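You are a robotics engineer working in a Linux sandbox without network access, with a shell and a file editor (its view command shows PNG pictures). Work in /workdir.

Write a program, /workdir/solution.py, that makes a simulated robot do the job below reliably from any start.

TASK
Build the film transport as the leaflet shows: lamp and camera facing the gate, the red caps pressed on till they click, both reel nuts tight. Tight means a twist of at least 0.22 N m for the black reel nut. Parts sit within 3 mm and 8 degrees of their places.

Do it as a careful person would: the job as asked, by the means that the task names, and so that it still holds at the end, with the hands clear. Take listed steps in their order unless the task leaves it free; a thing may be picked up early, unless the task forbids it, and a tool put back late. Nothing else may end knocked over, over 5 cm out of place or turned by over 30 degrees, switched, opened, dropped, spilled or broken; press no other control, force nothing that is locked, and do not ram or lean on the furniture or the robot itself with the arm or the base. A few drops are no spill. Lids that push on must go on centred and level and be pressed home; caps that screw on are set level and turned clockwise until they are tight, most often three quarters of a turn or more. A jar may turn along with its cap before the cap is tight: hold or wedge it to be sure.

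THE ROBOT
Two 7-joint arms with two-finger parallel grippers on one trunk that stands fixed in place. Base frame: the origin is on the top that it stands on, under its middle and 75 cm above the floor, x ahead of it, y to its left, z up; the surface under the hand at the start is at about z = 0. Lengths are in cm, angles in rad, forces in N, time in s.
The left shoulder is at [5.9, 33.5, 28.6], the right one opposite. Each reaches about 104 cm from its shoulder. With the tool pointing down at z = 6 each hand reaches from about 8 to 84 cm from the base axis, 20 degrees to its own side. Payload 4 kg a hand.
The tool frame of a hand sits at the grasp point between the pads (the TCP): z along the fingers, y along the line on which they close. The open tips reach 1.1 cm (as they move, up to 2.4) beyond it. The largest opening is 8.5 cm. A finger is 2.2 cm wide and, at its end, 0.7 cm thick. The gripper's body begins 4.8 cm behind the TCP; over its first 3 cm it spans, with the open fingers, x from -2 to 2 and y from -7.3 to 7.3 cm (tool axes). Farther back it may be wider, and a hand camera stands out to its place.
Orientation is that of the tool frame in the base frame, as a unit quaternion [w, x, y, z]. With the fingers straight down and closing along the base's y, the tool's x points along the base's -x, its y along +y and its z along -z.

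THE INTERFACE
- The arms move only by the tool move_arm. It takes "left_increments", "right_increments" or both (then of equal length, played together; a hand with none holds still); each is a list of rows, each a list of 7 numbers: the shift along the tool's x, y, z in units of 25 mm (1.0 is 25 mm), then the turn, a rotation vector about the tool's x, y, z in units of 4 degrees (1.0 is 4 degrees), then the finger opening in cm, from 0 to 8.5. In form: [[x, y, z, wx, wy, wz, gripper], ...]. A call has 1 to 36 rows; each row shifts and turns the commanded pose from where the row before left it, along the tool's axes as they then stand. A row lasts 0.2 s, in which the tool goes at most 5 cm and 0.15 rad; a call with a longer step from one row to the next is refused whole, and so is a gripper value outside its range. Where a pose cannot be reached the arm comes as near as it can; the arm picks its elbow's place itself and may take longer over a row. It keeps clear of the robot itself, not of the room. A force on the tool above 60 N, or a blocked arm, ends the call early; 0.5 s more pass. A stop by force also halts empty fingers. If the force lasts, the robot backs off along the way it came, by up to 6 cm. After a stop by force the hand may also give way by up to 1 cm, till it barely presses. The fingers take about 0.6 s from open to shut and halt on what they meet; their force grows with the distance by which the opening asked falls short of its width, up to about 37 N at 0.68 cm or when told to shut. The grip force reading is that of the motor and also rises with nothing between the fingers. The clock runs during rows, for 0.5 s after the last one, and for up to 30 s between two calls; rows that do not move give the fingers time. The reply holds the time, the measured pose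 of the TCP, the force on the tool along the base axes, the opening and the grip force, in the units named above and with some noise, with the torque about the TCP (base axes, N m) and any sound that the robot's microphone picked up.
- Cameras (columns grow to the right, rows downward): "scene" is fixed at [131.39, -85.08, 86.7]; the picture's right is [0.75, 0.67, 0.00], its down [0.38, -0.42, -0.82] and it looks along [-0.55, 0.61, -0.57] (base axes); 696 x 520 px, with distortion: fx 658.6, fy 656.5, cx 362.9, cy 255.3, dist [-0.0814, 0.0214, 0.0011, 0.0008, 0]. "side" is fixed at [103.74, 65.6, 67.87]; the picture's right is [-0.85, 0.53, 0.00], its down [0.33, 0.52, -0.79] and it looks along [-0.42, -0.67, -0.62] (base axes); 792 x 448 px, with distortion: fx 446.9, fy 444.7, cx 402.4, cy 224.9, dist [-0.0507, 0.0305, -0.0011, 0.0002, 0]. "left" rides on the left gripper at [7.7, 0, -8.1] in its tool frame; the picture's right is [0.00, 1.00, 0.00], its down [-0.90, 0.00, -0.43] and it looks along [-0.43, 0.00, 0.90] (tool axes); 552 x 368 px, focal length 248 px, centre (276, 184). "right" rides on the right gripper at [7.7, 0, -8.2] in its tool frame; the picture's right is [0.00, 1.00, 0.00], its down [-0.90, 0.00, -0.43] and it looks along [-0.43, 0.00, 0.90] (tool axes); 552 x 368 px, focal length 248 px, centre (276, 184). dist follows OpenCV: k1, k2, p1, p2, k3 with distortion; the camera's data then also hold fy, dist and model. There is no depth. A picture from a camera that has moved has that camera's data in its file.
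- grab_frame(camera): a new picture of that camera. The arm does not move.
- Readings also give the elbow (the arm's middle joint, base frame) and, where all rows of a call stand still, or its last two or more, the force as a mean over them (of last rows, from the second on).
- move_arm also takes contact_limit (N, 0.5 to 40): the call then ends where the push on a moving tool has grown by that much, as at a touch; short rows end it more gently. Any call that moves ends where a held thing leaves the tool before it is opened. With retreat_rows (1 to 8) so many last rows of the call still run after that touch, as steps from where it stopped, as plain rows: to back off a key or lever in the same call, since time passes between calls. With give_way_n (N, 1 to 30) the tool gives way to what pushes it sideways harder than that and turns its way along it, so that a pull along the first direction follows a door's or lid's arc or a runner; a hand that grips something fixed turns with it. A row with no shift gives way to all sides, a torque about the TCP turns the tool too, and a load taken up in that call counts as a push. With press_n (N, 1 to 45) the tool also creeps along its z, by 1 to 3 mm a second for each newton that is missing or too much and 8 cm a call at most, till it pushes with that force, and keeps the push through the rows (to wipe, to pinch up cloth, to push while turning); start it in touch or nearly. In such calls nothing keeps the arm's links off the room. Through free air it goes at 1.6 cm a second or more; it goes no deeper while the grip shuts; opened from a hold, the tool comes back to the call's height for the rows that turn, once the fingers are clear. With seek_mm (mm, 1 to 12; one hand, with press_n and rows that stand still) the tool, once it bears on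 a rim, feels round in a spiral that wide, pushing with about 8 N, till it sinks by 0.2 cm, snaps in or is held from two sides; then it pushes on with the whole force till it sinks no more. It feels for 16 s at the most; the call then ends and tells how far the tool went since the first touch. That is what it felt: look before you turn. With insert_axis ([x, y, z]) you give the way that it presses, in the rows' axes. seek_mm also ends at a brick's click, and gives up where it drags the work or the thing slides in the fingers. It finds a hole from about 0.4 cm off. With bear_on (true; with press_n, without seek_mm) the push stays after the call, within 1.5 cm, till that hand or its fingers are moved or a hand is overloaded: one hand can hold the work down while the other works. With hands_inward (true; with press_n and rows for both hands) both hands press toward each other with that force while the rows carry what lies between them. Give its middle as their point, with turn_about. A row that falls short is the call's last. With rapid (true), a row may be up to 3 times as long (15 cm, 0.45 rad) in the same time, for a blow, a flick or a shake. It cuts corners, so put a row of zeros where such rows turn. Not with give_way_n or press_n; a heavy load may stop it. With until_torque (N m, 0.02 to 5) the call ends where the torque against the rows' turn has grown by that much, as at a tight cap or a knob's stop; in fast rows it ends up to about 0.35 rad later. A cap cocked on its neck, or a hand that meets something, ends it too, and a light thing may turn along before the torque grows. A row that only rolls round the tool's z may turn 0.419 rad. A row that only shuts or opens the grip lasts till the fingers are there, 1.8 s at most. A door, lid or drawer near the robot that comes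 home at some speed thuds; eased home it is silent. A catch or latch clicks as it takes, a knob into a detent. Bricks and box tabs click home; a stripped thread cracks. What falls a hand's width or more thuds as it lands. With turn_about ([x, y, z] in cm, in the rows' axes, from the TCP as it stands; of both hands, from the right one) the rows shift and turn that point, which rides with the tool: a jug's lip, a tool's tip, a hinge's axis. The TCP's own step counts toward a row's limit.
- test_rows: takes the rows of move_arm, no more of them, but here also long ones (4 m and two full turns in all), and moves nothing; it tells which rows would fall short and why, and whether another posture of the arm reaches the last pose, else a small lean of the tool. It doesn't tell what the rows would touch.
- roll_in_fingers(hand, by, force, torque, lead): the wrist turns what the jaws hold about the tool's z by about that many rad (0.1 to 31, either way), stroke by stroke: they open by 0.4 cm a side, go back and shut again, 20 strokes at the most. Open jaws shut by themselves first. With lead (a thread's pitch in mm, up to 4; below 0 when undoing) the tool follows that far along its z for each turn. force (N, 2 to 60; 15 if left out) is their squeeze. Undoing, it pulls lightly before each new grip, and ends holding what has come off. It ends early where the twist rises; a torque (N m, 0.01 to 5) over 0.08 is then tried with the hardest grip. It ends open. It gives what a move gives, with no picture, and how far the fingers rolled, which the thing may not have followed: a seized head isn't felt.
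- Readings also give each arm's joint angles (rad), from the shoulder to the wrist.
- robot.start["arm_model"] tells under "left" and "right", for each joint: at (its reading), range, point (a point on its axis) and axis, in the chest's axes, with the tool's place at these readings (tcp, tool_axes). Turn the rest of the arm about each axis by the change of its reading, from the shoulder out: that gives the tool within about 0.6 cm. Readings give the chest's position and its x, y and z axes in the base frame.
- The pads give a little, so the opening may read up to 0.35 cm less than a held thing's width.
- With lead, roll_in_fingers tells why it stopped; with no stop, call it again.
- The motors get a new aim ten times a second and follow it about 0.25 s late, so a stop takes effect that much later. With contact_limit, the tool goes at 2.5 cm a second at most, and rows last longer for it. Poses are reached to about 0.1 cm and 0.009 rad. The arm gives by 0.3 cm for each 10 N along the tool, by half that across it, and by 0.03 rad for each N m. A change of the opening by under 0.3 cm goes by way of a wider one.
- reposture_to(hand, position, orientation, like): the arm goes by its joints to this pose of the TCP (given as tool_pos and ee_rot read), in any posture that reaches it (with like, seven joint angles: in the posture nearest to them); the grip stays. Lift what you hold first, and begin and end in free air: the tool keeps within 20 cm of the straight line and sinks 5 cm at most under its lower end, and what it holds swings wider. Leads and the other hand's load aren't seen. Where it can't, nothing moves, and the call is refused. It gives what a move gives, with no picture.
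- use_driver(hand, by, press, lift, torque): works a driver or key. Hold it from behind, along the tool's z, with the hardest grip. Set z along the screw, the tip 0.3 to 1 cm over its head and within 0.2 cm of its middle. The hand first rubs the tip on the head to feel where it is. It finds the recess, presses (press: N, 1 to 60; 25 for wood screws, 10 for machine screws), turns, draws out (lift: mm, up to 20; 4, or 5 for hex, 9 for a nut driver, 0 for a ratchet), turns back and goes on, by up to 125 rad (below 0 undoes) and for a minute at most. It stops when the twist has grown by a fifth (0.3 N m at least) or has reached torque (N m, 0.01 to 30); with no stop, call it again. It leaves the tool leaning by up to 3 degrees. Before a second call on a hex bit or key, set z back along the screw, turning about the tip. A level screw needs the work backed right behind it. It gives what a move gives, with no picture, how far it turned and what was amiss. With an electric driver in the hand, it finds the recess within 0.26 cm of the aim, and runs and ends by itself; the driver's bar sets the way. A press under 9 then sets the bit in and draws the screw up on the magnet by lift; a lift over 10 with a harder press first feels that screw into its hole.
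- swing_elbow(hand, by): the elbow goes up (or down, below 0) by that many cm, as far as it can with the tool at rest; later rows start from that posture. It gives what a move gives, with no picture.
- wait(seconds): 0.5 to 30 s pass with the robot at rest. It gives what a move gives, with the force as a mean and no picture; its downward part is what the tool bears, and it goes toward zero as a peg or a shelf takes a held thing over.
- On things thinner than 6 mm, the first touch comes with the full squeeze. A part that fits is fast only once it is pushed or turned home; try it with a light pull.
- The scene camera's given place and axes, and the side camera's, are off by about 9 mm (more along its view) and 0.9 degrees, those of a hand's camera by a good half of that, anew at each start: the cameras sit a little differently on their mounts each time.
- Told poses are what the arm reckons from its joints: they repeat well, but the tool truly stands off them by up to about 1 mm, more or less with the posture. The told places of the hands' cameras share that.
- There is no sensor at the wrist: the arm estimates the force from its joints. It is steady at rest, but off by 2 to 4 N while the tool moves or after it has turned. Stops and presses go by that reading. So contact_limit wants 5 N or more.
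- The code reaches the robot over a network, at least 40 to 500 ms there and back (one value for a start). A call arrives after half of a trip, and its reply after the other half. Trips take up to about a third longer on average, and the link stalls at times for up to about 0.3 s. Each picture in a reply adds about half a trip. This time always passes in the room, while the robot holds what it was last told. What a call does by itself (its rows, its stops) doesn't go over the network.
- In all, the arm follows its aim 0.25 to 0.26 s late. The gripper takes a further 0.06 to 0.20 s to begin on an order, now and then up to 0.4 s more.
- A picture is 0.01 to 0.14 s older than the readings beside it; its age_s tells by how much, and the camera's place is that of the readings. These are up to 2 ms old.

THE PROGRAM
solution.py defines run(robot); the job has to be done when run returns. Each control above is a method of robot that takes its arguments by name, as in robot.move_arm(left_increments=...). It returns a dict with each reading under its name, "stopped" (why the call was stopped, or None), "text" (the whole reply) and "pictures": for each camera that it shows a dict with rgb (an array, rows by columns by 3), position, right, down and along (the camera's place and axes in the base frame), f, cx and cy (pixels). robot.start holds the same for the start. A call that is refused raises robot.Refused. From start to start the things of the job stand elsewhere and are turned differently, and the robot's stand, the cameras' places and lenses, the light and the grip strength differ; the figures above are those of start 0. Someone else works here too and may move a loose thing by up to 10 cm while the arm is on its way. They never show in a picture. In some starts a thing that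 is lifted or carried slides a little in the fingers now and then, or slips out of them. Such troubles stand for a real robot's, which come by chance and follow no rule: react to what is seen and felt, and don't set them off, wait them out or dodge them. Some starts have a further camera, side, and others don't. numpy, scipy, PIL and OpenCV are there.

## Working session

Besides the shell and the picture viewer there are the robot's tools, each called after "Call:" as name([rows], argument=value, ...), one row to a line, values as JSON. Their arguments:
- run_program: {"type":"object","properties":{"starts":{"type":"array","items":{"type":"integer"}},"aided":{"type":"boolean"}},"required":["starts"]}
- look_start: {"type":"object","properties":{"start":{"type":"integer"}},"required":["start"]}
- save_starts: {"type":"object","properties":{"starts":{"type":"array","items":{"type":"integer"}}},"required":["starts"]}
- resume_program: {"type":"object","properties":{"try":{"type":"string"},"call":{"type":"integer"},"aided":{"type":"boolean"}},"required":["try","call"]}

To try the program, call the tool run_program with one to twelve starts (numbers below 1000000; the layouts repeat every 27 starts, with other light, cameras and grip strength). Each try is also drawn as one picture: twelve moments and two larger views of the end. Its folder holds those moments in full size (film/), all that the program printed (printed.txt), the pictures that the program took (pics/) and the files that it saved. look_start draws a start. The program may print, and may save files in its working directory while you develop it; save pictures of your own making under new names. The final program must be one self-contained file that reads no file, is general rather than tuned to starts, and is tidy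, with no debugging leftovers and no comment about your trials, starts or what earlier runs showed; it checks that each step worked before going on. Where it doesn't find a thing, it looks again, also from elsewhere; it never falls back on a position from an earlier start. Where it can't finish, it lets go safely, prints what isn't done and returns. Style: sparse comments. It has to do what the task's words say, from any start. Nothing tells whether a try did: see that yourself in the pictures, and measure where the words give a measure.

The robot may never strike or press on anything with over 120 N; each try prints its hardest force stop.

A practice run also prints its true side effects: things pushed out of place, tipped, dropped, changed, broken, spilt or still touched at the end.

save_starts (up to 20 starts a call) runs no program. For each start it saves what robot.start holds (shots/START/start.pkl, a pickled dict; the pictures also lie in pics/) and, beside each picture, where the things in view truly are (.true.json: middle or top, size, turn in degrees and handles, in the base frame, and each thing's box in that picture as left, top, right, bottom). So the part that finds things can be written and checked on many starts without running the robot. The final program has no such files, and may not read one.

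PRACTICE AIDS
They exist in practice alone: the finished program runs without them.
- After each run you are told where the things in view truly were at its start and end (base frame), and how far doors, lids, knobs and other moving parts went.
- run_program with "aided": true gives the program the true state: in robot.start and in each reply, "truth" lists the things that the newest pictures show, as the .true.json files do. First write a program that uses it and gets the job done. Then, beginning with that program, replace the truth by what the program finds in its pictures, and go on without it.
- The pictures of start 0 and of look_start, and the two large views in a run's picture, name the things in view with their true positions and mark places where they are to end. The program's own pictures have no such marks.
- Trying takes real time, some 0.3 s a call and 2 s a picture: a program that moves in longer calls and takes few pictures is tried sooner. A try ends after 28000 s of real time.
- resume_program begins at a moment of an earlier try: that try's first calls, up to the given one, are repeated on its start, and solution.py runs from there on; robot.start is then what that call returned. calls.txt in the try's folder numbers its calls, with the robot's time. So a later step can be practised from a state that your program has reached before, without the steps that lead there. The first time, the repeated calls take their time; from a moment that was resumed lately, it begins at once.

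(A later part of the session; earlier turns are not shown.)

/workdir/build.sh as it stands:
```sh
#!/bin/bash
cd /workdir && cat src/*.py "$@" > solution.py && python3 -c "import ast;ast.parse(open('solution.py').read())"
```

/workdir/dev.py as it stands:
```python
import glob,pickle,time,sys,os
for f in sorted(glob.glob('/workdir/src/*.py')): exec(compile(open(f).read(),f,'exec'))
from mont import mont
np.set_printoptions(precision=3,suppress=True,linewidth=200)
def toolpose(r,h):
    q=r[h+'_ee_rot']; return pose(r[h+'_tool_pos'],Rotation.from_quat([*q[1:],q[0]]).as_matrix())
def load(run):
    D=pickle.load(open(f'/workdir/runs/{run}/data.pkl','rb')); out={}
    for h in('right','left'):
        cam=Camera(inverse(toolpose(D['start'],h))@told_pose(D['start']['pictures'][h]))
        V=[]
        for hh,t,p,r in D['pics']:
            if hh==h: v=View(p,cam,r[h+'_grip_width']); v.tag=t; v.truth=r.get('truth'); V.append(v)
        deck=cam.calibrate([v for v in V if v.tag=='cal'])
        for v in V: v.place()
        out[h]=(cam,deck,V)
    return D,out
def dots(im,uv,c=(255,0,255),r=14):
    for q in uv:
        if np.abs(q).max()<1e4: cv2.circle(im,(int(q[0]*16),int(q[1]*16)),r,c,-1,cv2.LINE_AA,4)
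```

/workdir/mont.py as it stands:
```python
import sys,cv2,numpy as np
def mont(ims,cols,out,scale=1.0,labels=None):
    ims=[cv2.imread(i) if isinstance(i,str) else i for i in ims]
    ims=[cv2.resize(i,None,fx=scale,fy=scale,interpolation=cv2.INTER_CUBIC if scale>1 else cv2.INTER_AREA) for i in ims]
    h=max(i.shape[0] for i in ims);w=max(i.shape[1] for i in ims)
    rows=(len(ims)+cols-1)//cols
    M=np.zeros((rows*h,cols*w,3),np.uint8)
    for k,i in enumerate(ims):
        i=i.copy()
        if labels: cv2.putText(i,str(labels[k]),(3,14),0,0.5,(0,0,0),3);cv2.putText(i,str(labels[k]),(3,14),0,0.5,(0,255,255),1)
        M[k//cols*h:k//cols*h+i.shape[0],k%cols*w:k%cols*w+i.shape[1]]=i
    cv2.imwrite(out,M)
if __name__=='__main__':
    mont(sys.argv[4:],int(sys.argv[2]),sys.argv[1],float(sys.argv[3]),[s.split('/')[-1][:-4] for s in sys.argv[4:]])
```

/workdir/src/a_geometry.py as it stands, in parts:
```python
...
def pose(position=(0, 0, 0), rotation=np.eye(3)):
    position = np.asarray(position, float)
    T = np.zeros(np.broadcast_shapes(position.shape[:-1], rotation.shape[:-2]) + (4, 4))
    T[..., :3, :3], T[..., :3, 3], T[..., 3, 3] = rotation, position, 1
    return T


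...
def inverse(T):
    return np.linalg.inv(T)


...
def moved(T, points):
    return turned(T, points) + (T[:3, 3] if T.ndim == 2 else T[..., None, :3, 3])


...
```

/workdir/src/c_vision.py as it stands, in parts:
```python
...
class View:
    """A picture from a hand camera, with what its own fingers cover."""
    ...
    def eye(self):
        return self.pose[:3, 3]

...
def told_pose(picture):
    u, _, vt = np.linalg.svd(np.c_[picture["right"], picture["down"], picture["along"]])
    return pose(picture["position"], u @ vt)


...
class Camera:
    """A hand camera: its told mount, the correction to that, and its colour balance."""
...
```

Call:
run_program(starts=[2,29,56], aided=true)

```text
start 2: the program ran to its end; ended at 317 s after 156 calls; force stops 0; side effects: none; picture: runs/008_start2/film.png
truly, at the start (base frame, cm): reel platter middle [46.5, -24.8, 2.0], turned 90.0 degrees; yellow film core middle [58.1, 31.3, 1.9], turned 67.0 degrees; brass spacer middle [46.2, 23.0, 1.6], turned -132.0 degrees; white guide roller middle [66.0, -33.4, 1.0], turned -82.0 degrees; reel platter middle [41.5, 33.6, 2.0], turned -136.0 degrees; blue film core middle [36.9, -26.7, 1.9], turned 32.0 degrees; brass spacer middle [76.5, -2.3, 0.5], turned -147.0 degrees; white guide roller middle [62.1, 40.9, 1.0], turned -176.0 degrees; green cleaning roller middle [56.8, 22.2, 2.1], turned -143.0 degrees; film sprocket middle [70.7, -5.6, 2.1], turned 80.0 degrees; film gate middle [74.7, -22.4, 3.4], turned -166.0 degrees; pressure plate middle [63.2, 24.6, 1.6], turned 167.0 degrees; lamp house middle [55.2, -34.3, 2.3], turned 10.0 degrees; scanner camera middle [72.6, 35.3, 3.5], turned -107.0 degrees; black reel nut middle [71.5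, -37.7, 0.7], turned -68.0 degrees; black reel nut middle [55.7, 40.8, 0.7], turned 83.0 degrees
truly, at the end (base frame, cm): reel platter middle [46.5, -24.8, 2.0], turned 90.0 degrees; yellow film core middle [58.1, 31.3, 1.9], turned 67.0 degrees; brass spacer middle [63.5, 14.6, 4.6], turned -129.0 degrees; white guide roller middle [66.0, -33.4, 1.0], turned -82.0 degrees; reel platter middle [41.5, 33.6, 2.0], turned -136.0 degrees; blue film core middle [36.9, -26.7, 1.9], turned 32.0 degrees; brass spacer middle [76.5, -2.3, 0.5], turned -147.0 degrees; white guide roller middle [63.5, 14.7, 6.1], turned -177.0 degrees; green cleaning roller middle [61.1, 9.0, 6.1], turned -142.0 degrees; film sprocket middle [70.7, -5.6, 2.1], turned 80.0 degrees; film gate middle [74.7, -22.4, 3.4], turned -166.0 degrees; pressure plate middle [63.2, 24.6, 1.6], turned 167.0 degrees; lamp house middle [55.2, -34.3, 2.3], turned 10.0 degrees; scanner camera middle [72.6, 35.3, 3.5], turned -107.0 degrees; black reel nut middle [71.5, -37.7, 0.7], turned -68.0 degrees; black reel nut middle [55.7, 40.8, 0.7], turned 83.0 degrees

start 29: the program ran to its end; ended at 408 s after 180 calls; force stops 0; side effects: none; picture: runs/008_start29/film.png
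truly, at the start (base frame, cm): reel platter middle [46.5, -24.8, 2.0], turned 90.0 degrees; yellow film core middle [58.1, 31.3, 1.9], turned 67.0 degrees; brass spacer middle [46.2, 23.0, 1.6], turned -132.0 degrees; white guide roller middle [66.0, -33.4, 1.0], turned -82.0 degrees; reel platter middle [41.5, 33.6, 2.0], turned -136.0 degrees; blue film core middle [36.9, -26.7, 1.9], turned 32.0 degrees; brass spacer middle [76.5, -2.3, 0.5], turned -147.0 degrees; white guide roller middle [62.1, 40.9, 1.0], turned -176.0 degrees; green cleaning roller middle [56.8, 22.2, 2.1], turned -143.0 degrees; film sprocket middle [70.7, -5.6, 2.1], turned 80.0 degrees; film gate middle [74.7, -22.4, 3.4], turned -166.0 degrees; pressure plate middle [63.2, 24.6, 1.6], turned 167.0 degrees; lamp house middle [55.2, -34.3, 2.3], turned 10.0 degrees; scanner camera middle [72.6, 35.3, 3.5], turned -107.0 degrees; black reel nut middle [71.5, -37.7, 0.7], turned -68.0 degrees; black reel nut middle [55.7, 40.8, 0.7], turned 83.0 degrees
truly, at the end (base frame, cm): reel platter middle [46.5, -24.8, 2.0], turned 90.0 degrees; yellow film core middle [52.6, 11.9, 6.1], turned 67.0 degrees; brass spacer middle [46.2, 23.0, 1.6], turned -132.0 degrees; white guide roller middle [66.0, -33.4, 1.0], turned -82.0 degrees; reel platter middle [52.7, 11.8, 5.9], turned -143.0 degrees; blue film core middle [36.9, -26.7, 1.9], turned 32.0 degrees; brass spacer middle [76.5, -2.3, 0.5], turned -147.0 degrees; white guide roller middle [62.1, 40.9, 1.0], turned -176.0 degrees; green cleaning roller middle [56.8, 22.2, 2.1], turned -143.0 degrees; film sprocket middle [70.7, -5.6, 2.1], turned 80.0 degrees; film gate middle [74.7, -22.4, 3.4], turned -166.0 degrees; pressure plate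 middle [63.2, 24.6, 1.6], turned 167.0 degrees; lamp house middle [55.2, -34.3, 2.3], turned 10.0 degrees; scanner camera middle [72.6, 35.3, 3.5], turned -107.0 degrees; black reel nut middle [71.5, -37.7, 0.7], turned -68.0 degrees; black reel nut middle [51.1, 13.5, 7.6], turned -147.0 degrees

start 56: the program ran to its end; ended at 174 s after 77 calls; force stops 0; side effects: none; picture: runs/008_start56/film.png
truly, at the start (base frame, cm): reel platter middle [46.5, -24.8, 2.0], turned 90.0 degrees; yellow film core middle [58.1, 31.3, 1.9], turned 67.0 degrees; brass spacer middle [46.2, 23.0, 1.6], turned -132.0 degrees; white guide roller middle [66.0, -33.4, 1.0], turned -82.0 degrees; reel platter middle [41.5, 33.6, 2.0], turned -136.0 degrees; blue film core middle [36.9, -26.7, 1.9], turned 32.0 degrees; brass spacer middle [76.5, -2.3, 0.5], turned -147.0 degrees; white guide roller middle [62.1, 40.9, 1.0], turned -176.0 degrees; green cleaning roller middle [56.8, 22.2, 2.1], turned -143.0 degrees; film sprocket middle [70.7, -5.6, 2.1], turned 80.0 degrees; film gate middle [74.7, -22.4, 3.4], turned -166.0 degrees; pressure plate middle [63.2, 24.6, 1.6], turned 167.0 degrees; lamp house middle [55.2, -34.3, 2.3], turned 10.0 degrees; scanner camera middle [72.6, 35.3, 3.5], turned -107.0 degrees; black reel nut middle [71.5, -37.7, 0.7], turned -68.0 degrees; black reel nut middle [55.7, 40.8, 0.7], turned 83.0 degrees
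truly, at the end (base frame, cm): reel platter middle [46.5, -24.8, 2.0], turned 90.0 degrees; yellow film core middle [58.1, 31.3, 1.9], turned 67.0 degrees; brass spacer middle [46.2, 23.0, 1.6], turned -132.0 degrees; white guide roller middle [66.0, -33.4, 1.0], turned -82.0 degrees; reel platter middle [41.5, 33.6, 2.0], turned -136.0 degrees; blue film core middle [36.9, -26.7, 1.9], turned 32.0 degrees; brass spacer middle [76.5, -2.3, 0.5], turned -147.0 degrees; white guide roller middle [62.1, 40.9, 1.0], turned -176.0 degrees; green cleaning roller middle [56.8, 22.2, 2.1], turned -143.0 degrees; film sprocket middle [70.7, -5.6, 2.1], turned 80.0 degrees; film gate middle [74.7, -22.4, 3.4], turned -166.0 degrees; pressure plate middle [63.2, 24.6, 1.6], turned 167.0 degrees; lamp house middle [64.1, 2.0, 5.4], turned 90.0 degrees; scanner camera middle [72.6, 35.3, 3.5], turned -107.0 degrees; black reel nut middle [71.5, -37.7, 0.7], turned -68.0 degrees; black reel nut middle [55.7, 40.8, 0.7], turned 83.0 degrees
```

```bash
cd /workdir; cut -c1-700 runs/008_start2/out.txt | sed 's/ \+/ /g'
```

```text
left [56.87 1.95 0. ] [0. 0. 0.11] [-0.79 -0.07 -0.91]
right [57.08 2.1 0. ] [0. 0. 0.01] [-0.41 -0.14 0.01]
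{'stopped': None, 'text': 'left hand would fall short: row 2, 3, 5 (row 2: joint 4 at its end (1 is at the shoulder); short by 13.4 cm and 0.0 rad; another posture of the arm reaches the last pose)', 'left hand would fall short': 'row 2, 3, 5 (row 2: joint 4 at its end (1 is at the shoulder); short by 13.4 cm and 0.0 rad; another posture of the arm reaches the last pose)', 'truth': [{'name': 'reel platter', 'centre': [46.5, -24.8, 2.0], 'size': [9.2, 9.2, 1.9], 'yaw': 90.0, 'tilt': 0, 'foot_top_z': [1.1, 3.0]}, {'name': 'yellow film core', 'centre': [58.1, 31.3, 1.9], 'size': [5.0, 5.0, 1.6], 'yaw': 67.0, 'tilt': 0, 'foot_top_z': [1.1, 2.7]}, {'name': 'brass spacer', 'centre': [46.2, 23.0, 1
{'stopped': None, 'text': 'every row is in reach', 'every row is in reach': '', 'truth': [{'name': 'reel platter', 'centre': [46.5, -24.8, 2.0], 'size': [9.2, 9.2, 1.9], 'yaw': 90.0, 'tilt': 0, 'foot_top_z': [1.1, 3.0]}, {'name': 'yellow film core', 'centre': [58.1, 31.3, 1.9], 'size': [5.0, 5.0, 1.6], 'yaw': 67.0, 'tilt': 0, 'foot_top_z': [1.1, 2.7]}, {'name': 'brass spacer', 'centre': [46.2, 23.0, 1.6], 'size': [1.6, 1.6, 1.0], 'yaw': -132.0, 'tilt': 0, 'foot_top_z': [1.1, 2.1]}, {'name': 'white guide roller', 'centre': [66.0, -33.4, 1.0], 'size': [2.6, 2.4, 2.0], 'yaw': -82.0, 'tilt': 0, 'foot_top_z': [0.0, 2.0]}, {'name': 'reel platter', 'centre': [41.5, 33.6, 2.0], 'size': [9.2, 9.2, 1.
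[63] grip [46.19 22.99 3.76] F [-0.1 -2.8 2.3] T [ 0.06 -0.21 0.14] w 1.59 37.8 | left joints allow a turn about the tool's z of: [2.793, -5.411]
[69] grip [46.22 23.01 3.78] F [ 1.5 -1.3 4.6] T [-0.3 0.1 0.06] w 1.59 37.9 | left joints allow a turn about the tool's z of: [4.363, -3.84]
[100] spacer (0, 0) [ 0.1 -0.02 0.04] F [ 1.7 -0.3 5. ] T [0.14 0.16 0.21] w 1.59 37.3 | 
[107] spacer (0.1, 0) [ 0.12 -0.01 0.03] F [-0.2 0.4 0.5] T [-0.21 0.19 0.04] w 1.59 37.5 | stopped in row 23 (left h
[111] spacer (-0.1, 0) [-0.06 -0.06 3.09] F [ 0.3 -0.5 1.6] T [-0.12 -0.12 0.2 ] w 1.59 38.2 | stopped in row 9 (left ha
[118] spacer (0, 0.1) [0.05 0.02 0.06] F [-2.3 -0.2 5.8] T [-0.15 -0.03 0.15] w 1.59 37.7 | 
[122] spacer (0, -0.1) [ 0.07 -0.15 3.1 ] F [-0.9 0.1 1.7] T [-0.01 -0.03 0. ] w 1.59 37.7 | stopped in row 7 (left ha
[127] spacer (0.2, 0) [ 0.22 -0. 3.09] F [-0.1 0. 1.1] T [0.05 0.14 0.01] w 1.59 38.3 | stopped in row 9 (left ha
[131] spacer (-0.2, 0) [-0.1 -0.01 3.11] F [1.2 0.1 1.5] T [ 0.19 -0.2 -0.09] w 1.59 37.6 | stopped in row 9 (left ha
[135] spacer (0, 0.2) [0.02 0.13 3.09] F [-0.6 0.8 2. ] T [-0.09 0.03 -0.03] w 1.59 38.0 | stopped in row 9 (left ha
[140] spacer (0, -0.2) [ 0.01 -0.16 3.08] F [ 0.1 0.4 -0.1] T [0.19 0.07 0.07] w 1.59 37.7 | stopped in row 9 (left ha
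[144] spacer (0.3, 0) [ 0.25 -0.04 3.08] F [-1.3 -0.3 0.1] T [ 0.1 -0.01 -0.04] w 1.59 37.5 | stopped in row 8 (left ha
[148] spacer (0, 0.3) [0.02 0.19 3.08] F [0.8 0.4 2.1] T [-0.27 0.02 0.08] w 1.59 37.5 | stopped in row 9 (left ha
[159] seek [0.04 0.06 0.04] F [-0.7 1.1 2.3] T [-0.35 -0.07 0.11] w 1.59 37.7 | left joints allow a turn about the tool's z of: [3.84, -3.316] the left tool went since the first touch: [-0.16, 0.03, -3.05] stopped in row 3 (left hand): it sank and bears again, or is held from two sides; the commanded pose is now the measured one
[160] down [0.05 0.06 0.04] F [-1.6 0.1 5.3] T [0.02 0.03 0.01] w 1.59 37.5 | left joints allow a turn about the tool's z of: [3.84, -3.316]
[169] seek2 [-0.05 0.02 0.02] F [0.5 0.3 0.7] T [-0.05 0.25 -0.08] w 1.59 38.3 | left joints allow a turn about the tool's z of: [3.84, -3.316] the left tool went since the first touch: [-0.12, -0.06, -0.02] stopped in row 3 (left hand): it sank and bears again, or is held from two sides; the commanded pose is now the measured one
[178] grip [62.1 40.87 2.58] F [-0.2 0.8 -1.3] T [ 0.05 0. -0.05] w 2.56 38.5 | left joints allow a turn about the tool's z of: [1.92, -5.411]
[185] grip [62.17 40.86 2.55] F [ 0.1 0.3 -1.1] T [-0.04 0.07 -0.19] w 2.48 37.5 | left joints allow a turn about the tool's z of: [3.491, -3.84]
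[214] white (0, 0) [ 0.08 -0.09 2. ] F [-0.6 0.5 1.2] T [-0.1 -0.11 0.04] w 2.48 37.9 | stopped in row 10 (left h
[220] white (0.1, 0) [ 0.11 -0.05 -0.06] F [-2.2 0.6 2.6] T [-0.01 0. -0.02] w 2.48 37.7 | 
[224] white (-0.1, 0) [-0.03 -0.09 2.01] F [-1.2 -0.4 0. ] T [ 0.06 -0.27 0.09] w 2.48 37.6 | stopped in row 10 (left h
[230] white (0, 0.1) [ 0.06 0.01 -0.06] F [-1.4 0.2 1.9] T [-0.1 0.05 0.18] w 2.48 37.8 | 
[235] white (0, -0.1) [ 0.07 -0.14 2.02] F [-0.2 -0.3 0. ] T [ 0.01 0.01 -0.06] w 2.48 37.9 | stopped in row 10 (left h
[244] seek [ 0.04 0.06 -0.04] F [ 0. -1.6 0.4] T [ 0.18 0.05 -0.15] w 2.48 38.1 | left joints allow a turn about the tool's z of: [3.84, -3.316] the left tool went since the first touch: [-0.17, -0.03, -2.07] stopped in row 3 (left hand): it sank and bears again, or is held from two sides; the commanded pose is now the measured one
[245] down [ 0.08 0.06 -0.04] F [-2.3 0. 5. ] T [0.02 0.02 0.01] w 2.48 37.9 | left joints allow a turn about the tool's z of: [3.84, -3.316]
[252] seek2 [-0.01 0.02 -0.03] F [-0.2 0.2 0.7] T [ 0.01 -0.1 -0.03] w 2.48 37.2 | left joints allow a turn about the tool's z of: [3.84, -3.316] the left tool went since the first touch: [-0.09, -0.04, 0.01] stopped in row 3 (left hand): it sank and bears again, or is held from two sides; the commanded pose is now the measured one
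[262] grip [56.78 22.23 3.54] F [-0.5 1.2 -0.4] T [-0.15 -0.01 0.2 ] w 3.56 37.3 | left joints allow a turn about the tool's z of: [2.443, -5.236]
[268] grip [56.8 22.14 3.57] F [-1.6 0.9 0.9] T [-0.13 -0.13 0.05] w 3.56 37.2 | left joints allow a turn about the tool's z of: [4.014, -3.665]
[298] green (0, 0) [ 0.02 0.03 -0.03] F [1.9 2.1 4.5] T [ 0.08 -0.07 0.24] w 3.56 37.7 | 
[307] seek [ 0.04 0.01 -0.03] F [0.8 0. 2.5] T [0.02 0.01 0.19] w 3.56 38.0 | left joints allow a turn about the tool's z of: [4.014, -3.142] the left tool went since the first touch: [-0.13, -0.16, -2.04] stopped in row 3 (left hand): it sank and bears again, or is held from two sides; the commanded pose is now the measured one
[308] down [ 0.04 0.02 -0.04] F [-1.5 1.4 5.1] T [-0.04 -0.03 0. ] w 3.56 37.6 | left joints allow a turn about the tool's z of: [4.014, -3.142]
[314] seek2 [ 0.08 0. -0.03] F [-0.9 1.3 -0.9] T [-0.15 -0.02 -0.2 ] w 3.56 37.9 | left joints allow a turn about the tool's z of: [4.014, -3.142] the left tool went since the first touch: [0.04, -0.01, 0.01] stopped in row 3 (left hand): it sank and bears again, or is held from two sides; the commanded pose is now the measured one
```

```bash
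cd /workdir && cut -c1-420 runs/008_start29/out.txt runs/008_start56/out.txt | sed 's/ \+/ /g' | grep -v '^right_\|^left_\|^chest'
```

```text
left [57.14 1.86 0. ] [0. 0. 0.02] [-0.07 0.51 -0.21]
right [57.02 2.02 0. ] [ 0. 0. -0.05] [-0.21 0.22 -1.01]
[72] grip [41.57 33.56 4.28] F [-0.1 0.2 0.2] T [-0.16 0.25 0.18] w 2.35 33.8 | left joints allow a turn about the tool's z of: [2.618, -5.76]
[80] grip [41.55 33.56 4.26] F [ 1.7 -0.1 -1.6] T [-0.05 0.1 0.29] w 2.35 33.6 | left joints allow a turn about the tool's z of: [4.189, -4.189]
[113] platter (0, 0) [-0.07 0.04 0.15] F [-2.4 0. 2. ] T [ 0.13 -0.11 -0.06] w 2.35 33.8 | stopped in row 20 (left h
[117] platter (0.1, 0) [ 0.17 -0.04 3.52] F [-0.1 0.6 0.2] T [-0.22 0.05 -0.05] w 2.35 33.9 | stopped in row 4 (left ha
[124] platter (-0.1, 0) [-0.05 0.02 0.15] F [-0.8 0.6 0.8] T [-0.24 -0.2 -0.02] w 2.35 33.9 | stopped in row 20 (left h
[132] platter (0, 0.1) [-0.04 0.03 0.14] F [-0.9 0.9 0.8] T [-0.13 -0.08 0.07] w 2.35 33.6 | stopped in row 19 (left h
[136] platter (0, -0.1) [ 0. -0.16 3.52] F [0.2 0.6 0.7] T [-0.13 0.09 -0.03] w 2.35 33.4 | stopped in row 4 (left ha
[140] platter (0.2, 0) [ 0.25 -0.01 3.53] F [ 0.3 -0.8 0.8] T [0.15 0.08 0.01] w 2.35 34.0 | stopped in row 4 (left ha
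[147] platter (-0.2, 0) [-0.14 0.02 0.13] F [1.2 2.1 0.5] T [-0.23 -0.03 0.06] w 2.35 33.6 | stopped in row 20 (left h
[151] platter (0, 0.2) [0.04 0.14 3.53] F [0.6 0.4 0.8] T [-0.06 0.06 0.02] w 2.35 33.4 | stopped in row 4 (left ha
[155] platter (0, -0.2) [ 0.05 -0.27 3.51] F [-0.1 0.1 1.2] T [ 0.12 -0.13 -0.11] w 2.35 34.0 | stopped in row 4 (left ha
[159] platter (0.3, 0) [ 0.29 -0.03 3.51] F [-0.7 -1.3 1.1] T [ 0.27 0.01 -0.02] w 2.35 33.7 | stopped in row 4 (left ha
[163] platter (0, 0.3) [0.02 0.25 3.51] F [-0.2 0.4 -0.8] T [ 0.09 -0.07 0.07] w 2.35 33.7 | stopped in row 4 (left ha
[173] seek [-0.13 0.07 0.11] F [-0.2 1.8 0.6] T [-0.16 -0.35 0.06] w 2.35 33.4 | left joints allow a turn about the tool's z of: [4.363, -3.491] the left tool went since the first touch: [-0.37, -0.02, -3.39] stopped in row 3 (left hand): it sank and bears again, or is held from two sides; the commanded pose is now the measured one
[175] down [-0.11 0.06 0.11] F [ 0.2 -0.5 0.4] T [0.15 0.08 0.01] w 2.35 33.7 | left joints allow a turn about the tool's z of: [4.363, -3.491] stopped in row 3 (left hand): the force on the tool changed by as much as was asked; the commanded pose now lies on the row's line, as far along as the tool got
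[184] seek2 [-0.18 0.07 0.08] F [-1.1 -2.8 0.4] T [0.43 0.2 0.08] w 2.35 33.6 | left joints allow a turn about the tool's z of: [4.363, -3.491] the left tool went since the first touch: [-0.1, 0.01, -0.03] stopped in row 3 (left hand): it sank and bears again, or is held from two sides; the commanded pose is now the measured one
[196] grip [58.06 31.28 3.4 ] F [ 0.5 -1.1 -1.4] T [ 0.28 0.44 -0.19] w 4.97 34.0 | left joints allow a turn about the tool's z of: [2.269, -5.411]
[204] grip [58.05 31.28 3.39] F [-0.8 -1.7 -0.1] T [0.2 0.28 0.02] w 4.97 33.8 | left joints allow a turn about the tool's z of: [3.84, -3.84]
[235] yellow (0, 0) [0. 0.03 1.57] F [0.2 1.1 2.2] T [-0.06 -0.08 0.11] w 4.97 33.4 | stopped in row 13 (left h
[240] yellow (0.1, 0) [0.05 0. 1.56] F [-0.8 1.1 0.1] T [-0.14 -0.02 0. ] w 4.97 33.8 | stopped in row 13 (left h
[248] yellow (-0.1, 0) [-0.15 0.03 0.02] F [-1.1 1.2 5. ] T [ 0.31 -0.13 0.02] w 4.97 33.5 | 
[254] yellow (0, 0.1) [-0.02 0.1 0.02] F [-0.6 1.1 0.2] T [-0.1 -0.19 -0.02] w 4.97 33.8 | stopped in row 19 (left h
[260] yellow (0, -0.1) [-0.03 -0.1 1.56] F [-0.1 1.3 1. ] T [-0.28 0.18 0.11] w 4.97 33.3 | stopped in row 12 (left h
[266] yellow (0.2, 0) [0.19 0.02 1.57] F [-0.5 -2. -0.7] T [ 0.34 -0.06 -0.03] w 4.97 33.9 | stopped in row 13 (left h
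[272] yellow (-0.2, 0) [-0.22 0.02 1.57] F [-0.3 -0.6 -0.2] T [ 0.02 -0.08 0. ] w 4.97 33.7 | stopped in row 13 (left h
[278] down [ 0.01 -0.04 0.01] F [-0.5 -0.7 5.5] T [0.35 0.13 0. ] w 4.97 33.6 | left joints allow a turn about the tool's z of: [4.363, -3.491]
[295] seek2 [-0.17 0.2 -0.01] F [ 0.3 -6. 9.4] T [ 0.21 -0.05 0.17] w 4.97 33.9 | left joints allow a turn about the tool's z of: [4.363, -3.491] the left tool went since the first touch: [-0.18, 0.22, -0.01]
[307] grip [55.44 41.27 2.32] F [ 2.1 -2. 5. ] T [ 0.42 0.34 -0.04] w 3.55 33.9 | left joints allow a turn about the tool's z of: [2.094, -5.76]
[316] grip [55.32 41.31 2.32] F [ 0.6 -1.3 3.2] T [ 0.2 -0.03 -0.02] w 3.53 33.7 | left joints allow a turn about the tool's z of: [3.665, -4.189]
[345] nut (0, 0) [-0.24 0.45 1.18] F [-0.8 0. 0.6] T [-0.03 -0.04 0. ] w 3.53 33.6 | stopped in row 4 (left ha
[350] nut (0.1, 0) [-0.11 0.46 1.18] F [-1.1 0. 2. ] T [-0.11 -0.06 0. ] w 3.53 33.7 | stopped in row 6 (left ha
[354] nut (-0.1, 0) [-0.28 0.46 1.18] F [-0.6 0.8 0.4] T [-0.18 -0.13 -0.02] w 3.53 33.7 | stopped in row 6 (left ha
[358] nut (0, 0.1) [-0.14 0.57 1.18] F [-1.6 -1.3 1.3] T [ 0.12 -0.25 -0.15] w 3.53 33.7 | stopped in row 6 (left ha
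[363] nut (0, -0.1) [-0.19 0.37 1.17] F [0.1 1.3 1.1] T [-0.09 0.1 0. ] w 3.53 33.8 | stopped in row 6 (left ha
[367] nut (0.2, 0) [0.04 0.51 1.18] F [-0.5 -0.9 2.4] T [ 0.15 -0.16 0.03] w 3.53 33.2 | stopped in row 6 (left ha
[371] nut (-0.2, 0) [-0.34 0.46 1.2 ] F [ 1.2 -1.5 1. ] T [ 0.14 0.11 -0.16] w 3.53 33.5 | stopped in row 7 (left ha
[377] nut set [-0.14 0.44 1.18] F [-1.4 -0.4 1.4] T [ 0.08 -0.12 0.01] w 3.53 33.4 | left joints allow a turn about the tool's z of: [4.363, -3.491] stopped in row 6 (left hand): the force on the tool changed by as much as was asked; the commanded pose now lies on the row's line, as far along as the tool got
[401] roll [-0.14 0.35 1.26] F [-2.1 -0.8 0.7] T [ 0.17 -0.39 -0.08] w 0.0 25.1 | fingers rolled: 4.014 strokes: 2 stopped: the grip shut on nothing
tool_pos: [48.07, -36.01, 28.18]
fingers rolled: 4.014
strokes: 2
stopped: the grip shut on nothing dict_keys(['stopped', 'text', 'time_s', 'left_tool_pos', 'left_ee_rot', 'left_force', 'left_mean force', 'left_wrist_torque', 'left_grip_width', 'left_grasp_force', 'left_joint angles', 'left_elbow', 'right_tool_pos', 'right_ee_rot', 'right_force', 'right_mean force', 'right_wrist_torque', 'right_grip_width', 'right_grasp_force', 'right_joint angles', 'right_elbow', 'chest position',
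[404] roll [-0.13 0.35 1.26] F [-2.3 -0.7 0.4] T [ 0.11 -0.46 -0.08] w 0.0 25.1 | fingers rolled: 0.0 strokes: 0 stopped: the jaws are shut, and hold nothing
: [48.08, -36.01, 28.18]
fingers rolled: 0.0
strokes: 0
stopped: the jaws are shut, and hold nothing dict_keys(['stopped', 'text', 'time_s', 'left_tool_pos', 'left_ee_rot', 'left_force', 'left_mean force', 'left_wrist_torque', 'left_grip_width', 'left_grasp_force', 'left_joint angles', 'left_elbow', 'right_tool_pos', 'right_ee_rot', 'right_force', 'right_mean force', 'right_wrist_torque', 'right_grip_width', 'right_grasp_force', 'right_joint angles', 'right_elbow', 'chest
[406] roll [-0.13 0.35 1.26] F [-1.9 -0.4 0.4] T [ 0.07 -0.41 -0.09] w 0.0 24.9 | fingers rolled: 0.0 strokes: 0 stopped: the jaws are shut, and hold nothing
: [48.07, -36.01, 28.18]
fingers rolled: 0.0
strokes: 0
stopped: the jaws are shut, and hold nothing dict_keys(['stopped', 'text', 'time_s', 'left_tool_pos', 'left_ee_rot', 'left_force', 'left_mean force', 'left_wrist_torque', 'left_grip_width', 'left_grasp_force', 'left_joint angles', 'left_elbow', 'right_tool_pos', 'right_ee_rot', 'right_force', 'right_mean force', 'right_wrist_torque', 'right_grip_width', 'right_grasp_force', 'right_joint angles', 'right_elbow', 'chest
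left [57.03 1.9 0. ] [0. 0. 0.05] [-0.1 0.07 0.17]
right [57.01 2.06 0. ] [ 0. 0. -0.08] [-0.22 0.43 0.14]
[69] grip [ 55.33 -34.53 4.64] F [ 1.2 -2.9 5.1] T [ 0.3 0.16 -0.27] w 3.4 36.9 | right joints allow a turn about the tool's z of: [2.618, -5.236]
[102] lamp (0, 0) [0. 0.03 0.27] F [-1.4 0.3 5.6] T [-0.26 0.28 0.28] w 3.4 36.8 | 
[107] lamp (0.1, 0) [0. 0. 0.28] F [-1.3 -0.1 -1.3] T [-0.03 0.04 -0.02] w 3.4 36.5 | stopped in row 8 (right h
[112] lamp (-0.1, 0) [-0.08 0.03 0.28] F [-1. -1. 0.5] T [ 0.16 -0.08 0.16] w 3.4 35.9 | stopped in row 10 (right 
[117] lamp (0, 0.1) [0.05 0.15 1.26] F [0.4 0.2 1.6] T [-0.12 0.08 0.02] w 3.4 36.7 | stopped in row 5 (right h
[122] lamp (0, -0.1) [ 0.01 -0.02 0.29] F [0.4 0.4 0.5] T [-0.06 0.19 0.02] w 3.4 36.7 | stopped in row 10 (right 
[126] lamp (0.2, 0) [0.26 0.09 1.28] F [-0.5 -0.6 0.3] T [ 0.03 -0.05 0.05] w 3.4 36.4 | stopped in row 6 (right h
[132] lamp (-0.2, 0) [-0.09 0.03 0.28] F [ 1.3 -1.2 1.9] T [ 0.07 -0.09 0. ] w 3.4 36.9 | stopped in row 10 (right 
[137] lamp (0, 0.2) [0.06 0.23 1.27] F [-0.4 -0.6 1.4] T [ 0.1 0.07 -0.04] w 3.4 36.7 | stopped in row 5 (right h
[143] lamp (0, -0.2) [ 0.01 -0.07 0.26] F [ 0.4 0.7 -0.2] T [ 0.11 0.07 -0.11] w 3.4 36.8 | stopped in row 10 (right 
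[147] lamp (0.3, 0) [0.32 0.06 1.27] F [0.3 0.5 0. ] T [-0.06 -0.02 -0.07] w 3.4 37.2 | stopped in row 6 (right h
[152] lamp (0, 0.3) [0.04 0.35 1.29] F [-0.4 -0.2 0.5] T [-0.01 0.02 -0.01] w 3.4 37.2 | stopped in row 6 (right h
[160] seek [-0.14 0.01 0.3 ] F [-0.5 -1.3 0.6] T [ 0.08 -0.11 0.08] w 3.4 36.4 | right joints allow a turn about the tool's z of: [2.793, -3.84] the right tool went since the first touch: [-0.34, -0.2, -0.99] stopped in row 3 (right hand): it sank and bears again, or is held from two sides; the commanded pose is now the measured one
[162] down [-0.14 0. 0.3 ] F [-0.2 -0.3 0.5] T [0.08 0.06 0. ] w 3.4 37.0 | right joints allow a turn about the tool's z of: [2.793, -3.84] stopped in row 4 (right hand): the force on the tool changed by as much as was asked; the commanded pose now lies on the row's line, as far along as the tool got
[170] seek2 [-0.19 -0.17 0.34] F [1.1 1. 1.6] T [-0.1 0.35 -0.12] w 3.4 36.3 | right joints allow a turn about the tool's z of: [2.793, -3.84] the right tool went since the first touch: [-0.08, -0.17, 0.05] stopped in row 3 (right hand): it sank and bears again, or is held from two sides; the commanded pose is now the measured one
```

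```bash
cd /workdir
cat > v1.py <<'E'
from dev import *
ims=[];lab=[]
for r in sys.argv[1:]:
    for p in pickle.load(open(f'runs/{r}/pics.pkl','rb')):
        if 'held' in p:
            c=moved(p['held'],np.array([0,0,1.8])); q=(c-p['pose'][:3,3])@p['pose'][:3,:3]; uv=q[:2]/q[2]*p['focal']+p['middle']
            s=60/(p['focal']/q[2]) if 'platter' not in p['tag'] and 'lamp' not in p['tag'] and 'yellow' not in p['tag'] else 30/(p['focal']/q[2])
            M=np.array([[s,0,150-s*uv[0]],[0,s,150-s*uv[1]]]); ims.append(cv2.warpAffine(p['rgb'][...,::-1],M,(300,300),flags=cv2.INTER_CUBIC)); lab.append(p['tag']+f' {q[2]:.1f}')
mont(ims,4,'v/a.png',1,lab)
E
python3 v1.py 008_start2 008_start29 008_start56
```

```text
(no output)
```

View /workdir/v/a.png

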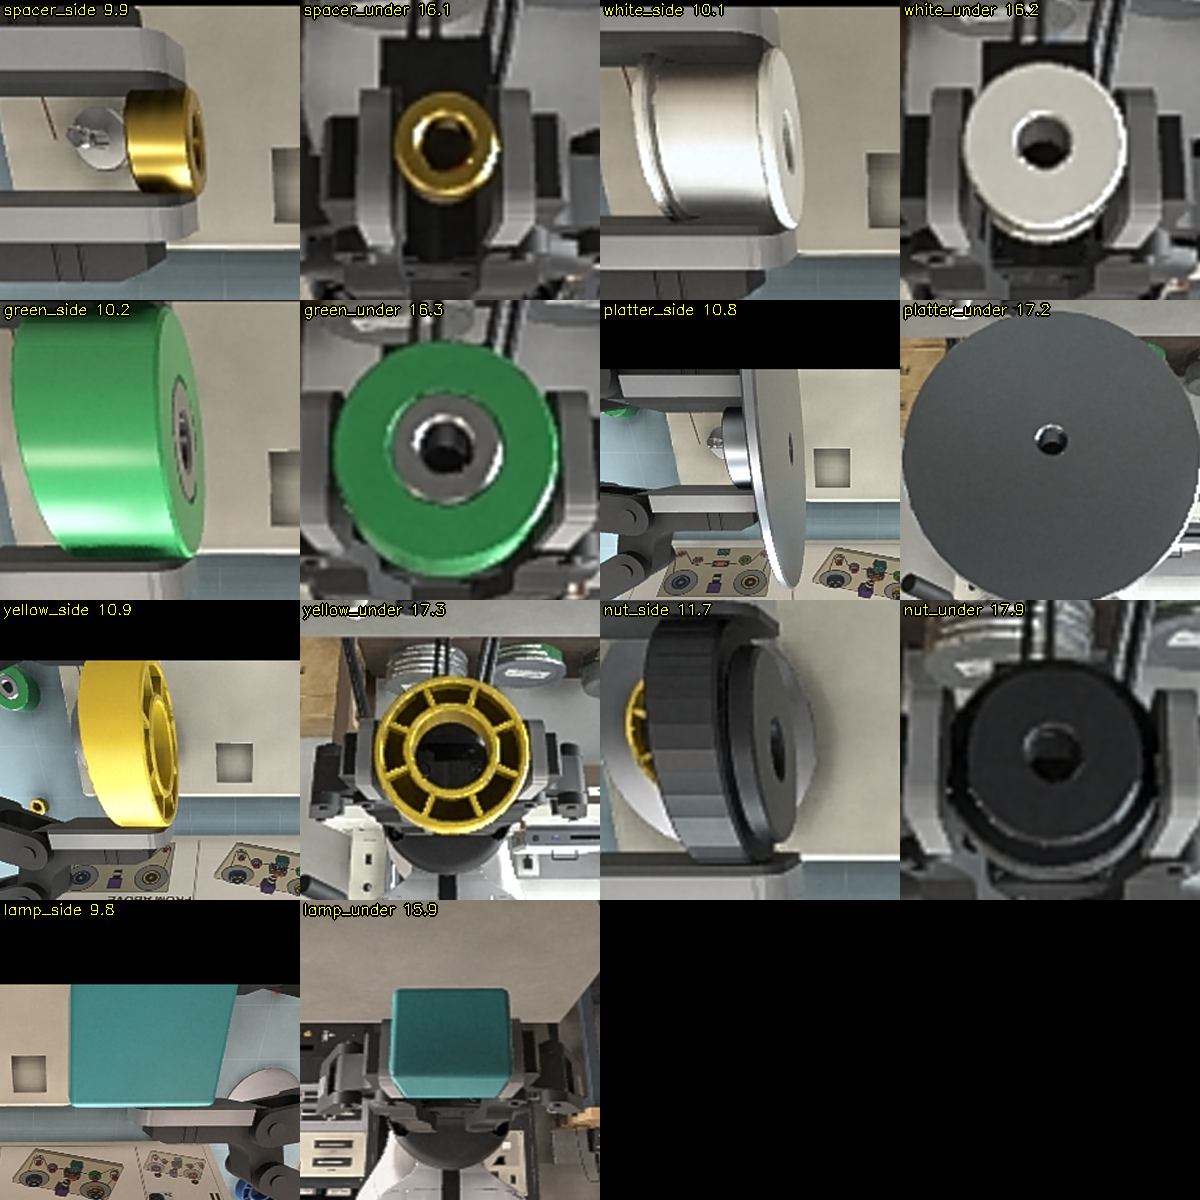

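```bash
cd /workdir && cat > v2.py <<'E'
from dev import *
ims=[];lab=[]
import re
pat=sys.argv[1]
for r in sys.argv[2:]:
    for p in pickle.load(open(f'runs/{r}/pics.pkl','rb')):
        if re.search(pat,p['tag']): ims.append(p['rgb'][...,::-1]); lab.append(p['tag'])
mont(ims,2 if len(ims)<7 else 3,'v/a.png',1,lab)
E
python3 v2.py '(spacer|white|platter|nut|lamp|yellow)_hover' 008_start2 008_start29 008_start56
```

```text
(no output)
```

View /workdir/v/a.png

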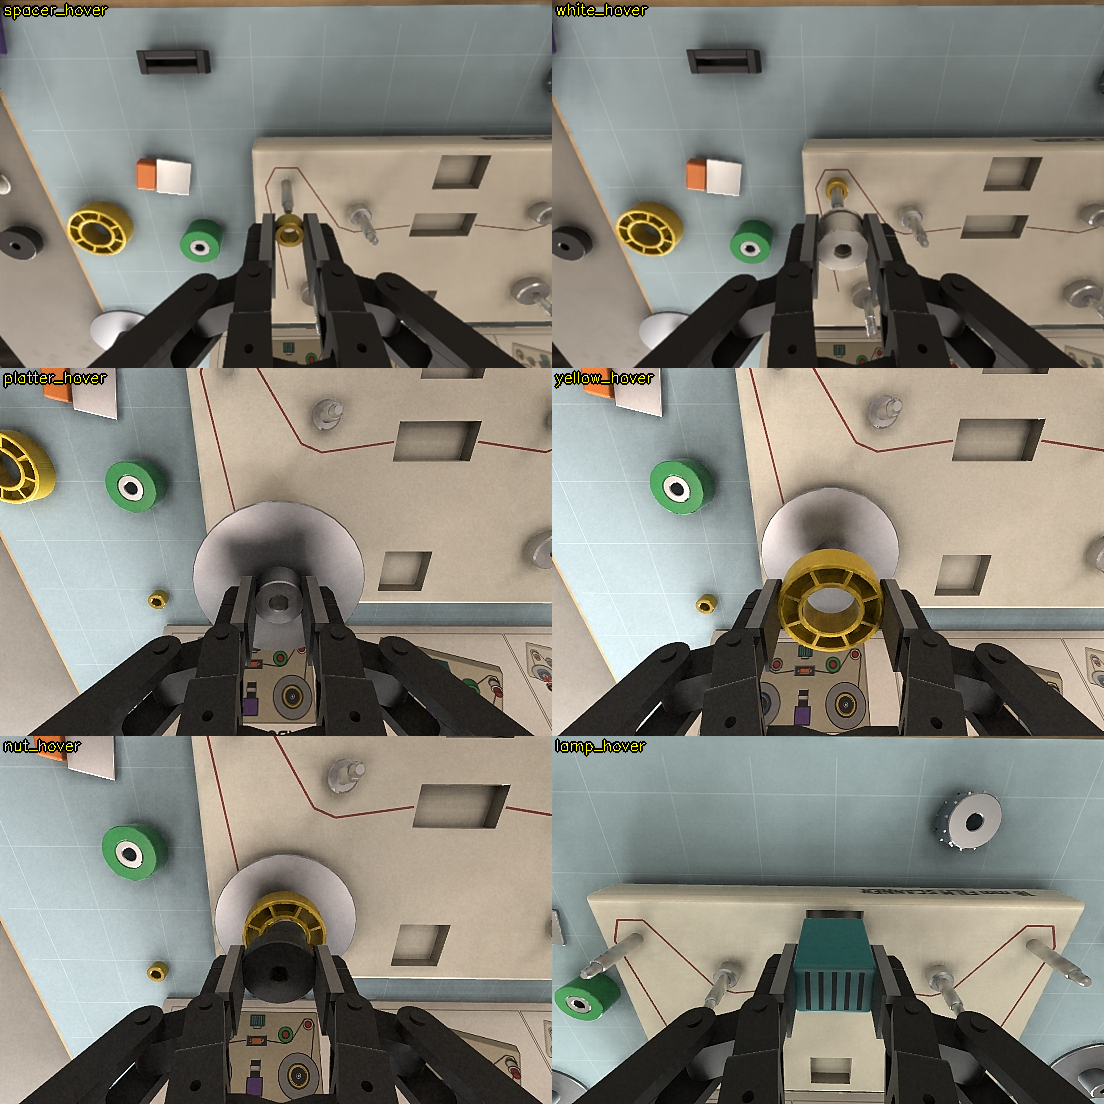

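```bash
cd /workdir && cat > t2.py <<'E'
from dev import *
D=pickle.load(open('runs/005_start2/data.pkl','rb'))
for h in('right','left'):
  cam=Camera(inverse(toolpose(D['start'],h))@told_pose(D['start']['pictures'][h]))
  for hh,t,p,r in D['pics']:
    if hh!=h: continue
    v=View(p,cam,8.5); im=v.rgb.astype(float); m=((im[...,0]>2.3*im[...,1])&(im[...,0]>70)).astype(np.uint8); m=cv2.morphologyEx(m,cv2.MORPH_OPEN,np.ones((5,5),np.uint8))
    n,l,s,c=cv2.connectedComponentsWithStats(m); o=[]
    for i in range(1,n):
        d=v.pose[:3,:3]@np.r_[(c[i]-v.middle)/v.focal,1]; P=v.eye+d*(1.8-v.eye[2])/d[2]
        if s[i,4]>250: o.append((P[:2].round(1).tolist(),int(s[i,4])))
    if o: print(h,t,o)
E
python3 t2.py | head -40
```

```text
right cal [([63.2, -20.2], 320)]
right cal [([63.1, -20.3], 453), ([58.7, -23.9], 347)]
right black reel nut [([62.2, -28.4], 256)]
right lamp house [([62.3, -28.5], 884)]
right lamp house [([68.2, -23.9], 482), ([61.8, -28.1], 325), ([63.1, -19.3], 285)]
right reel platter [([59.2, -23.5], 1424), ([61.8, -28.3], 748)]
right reel platter [([63.2, -19.5], 957), ([58.8, -23.2], 743)]
```

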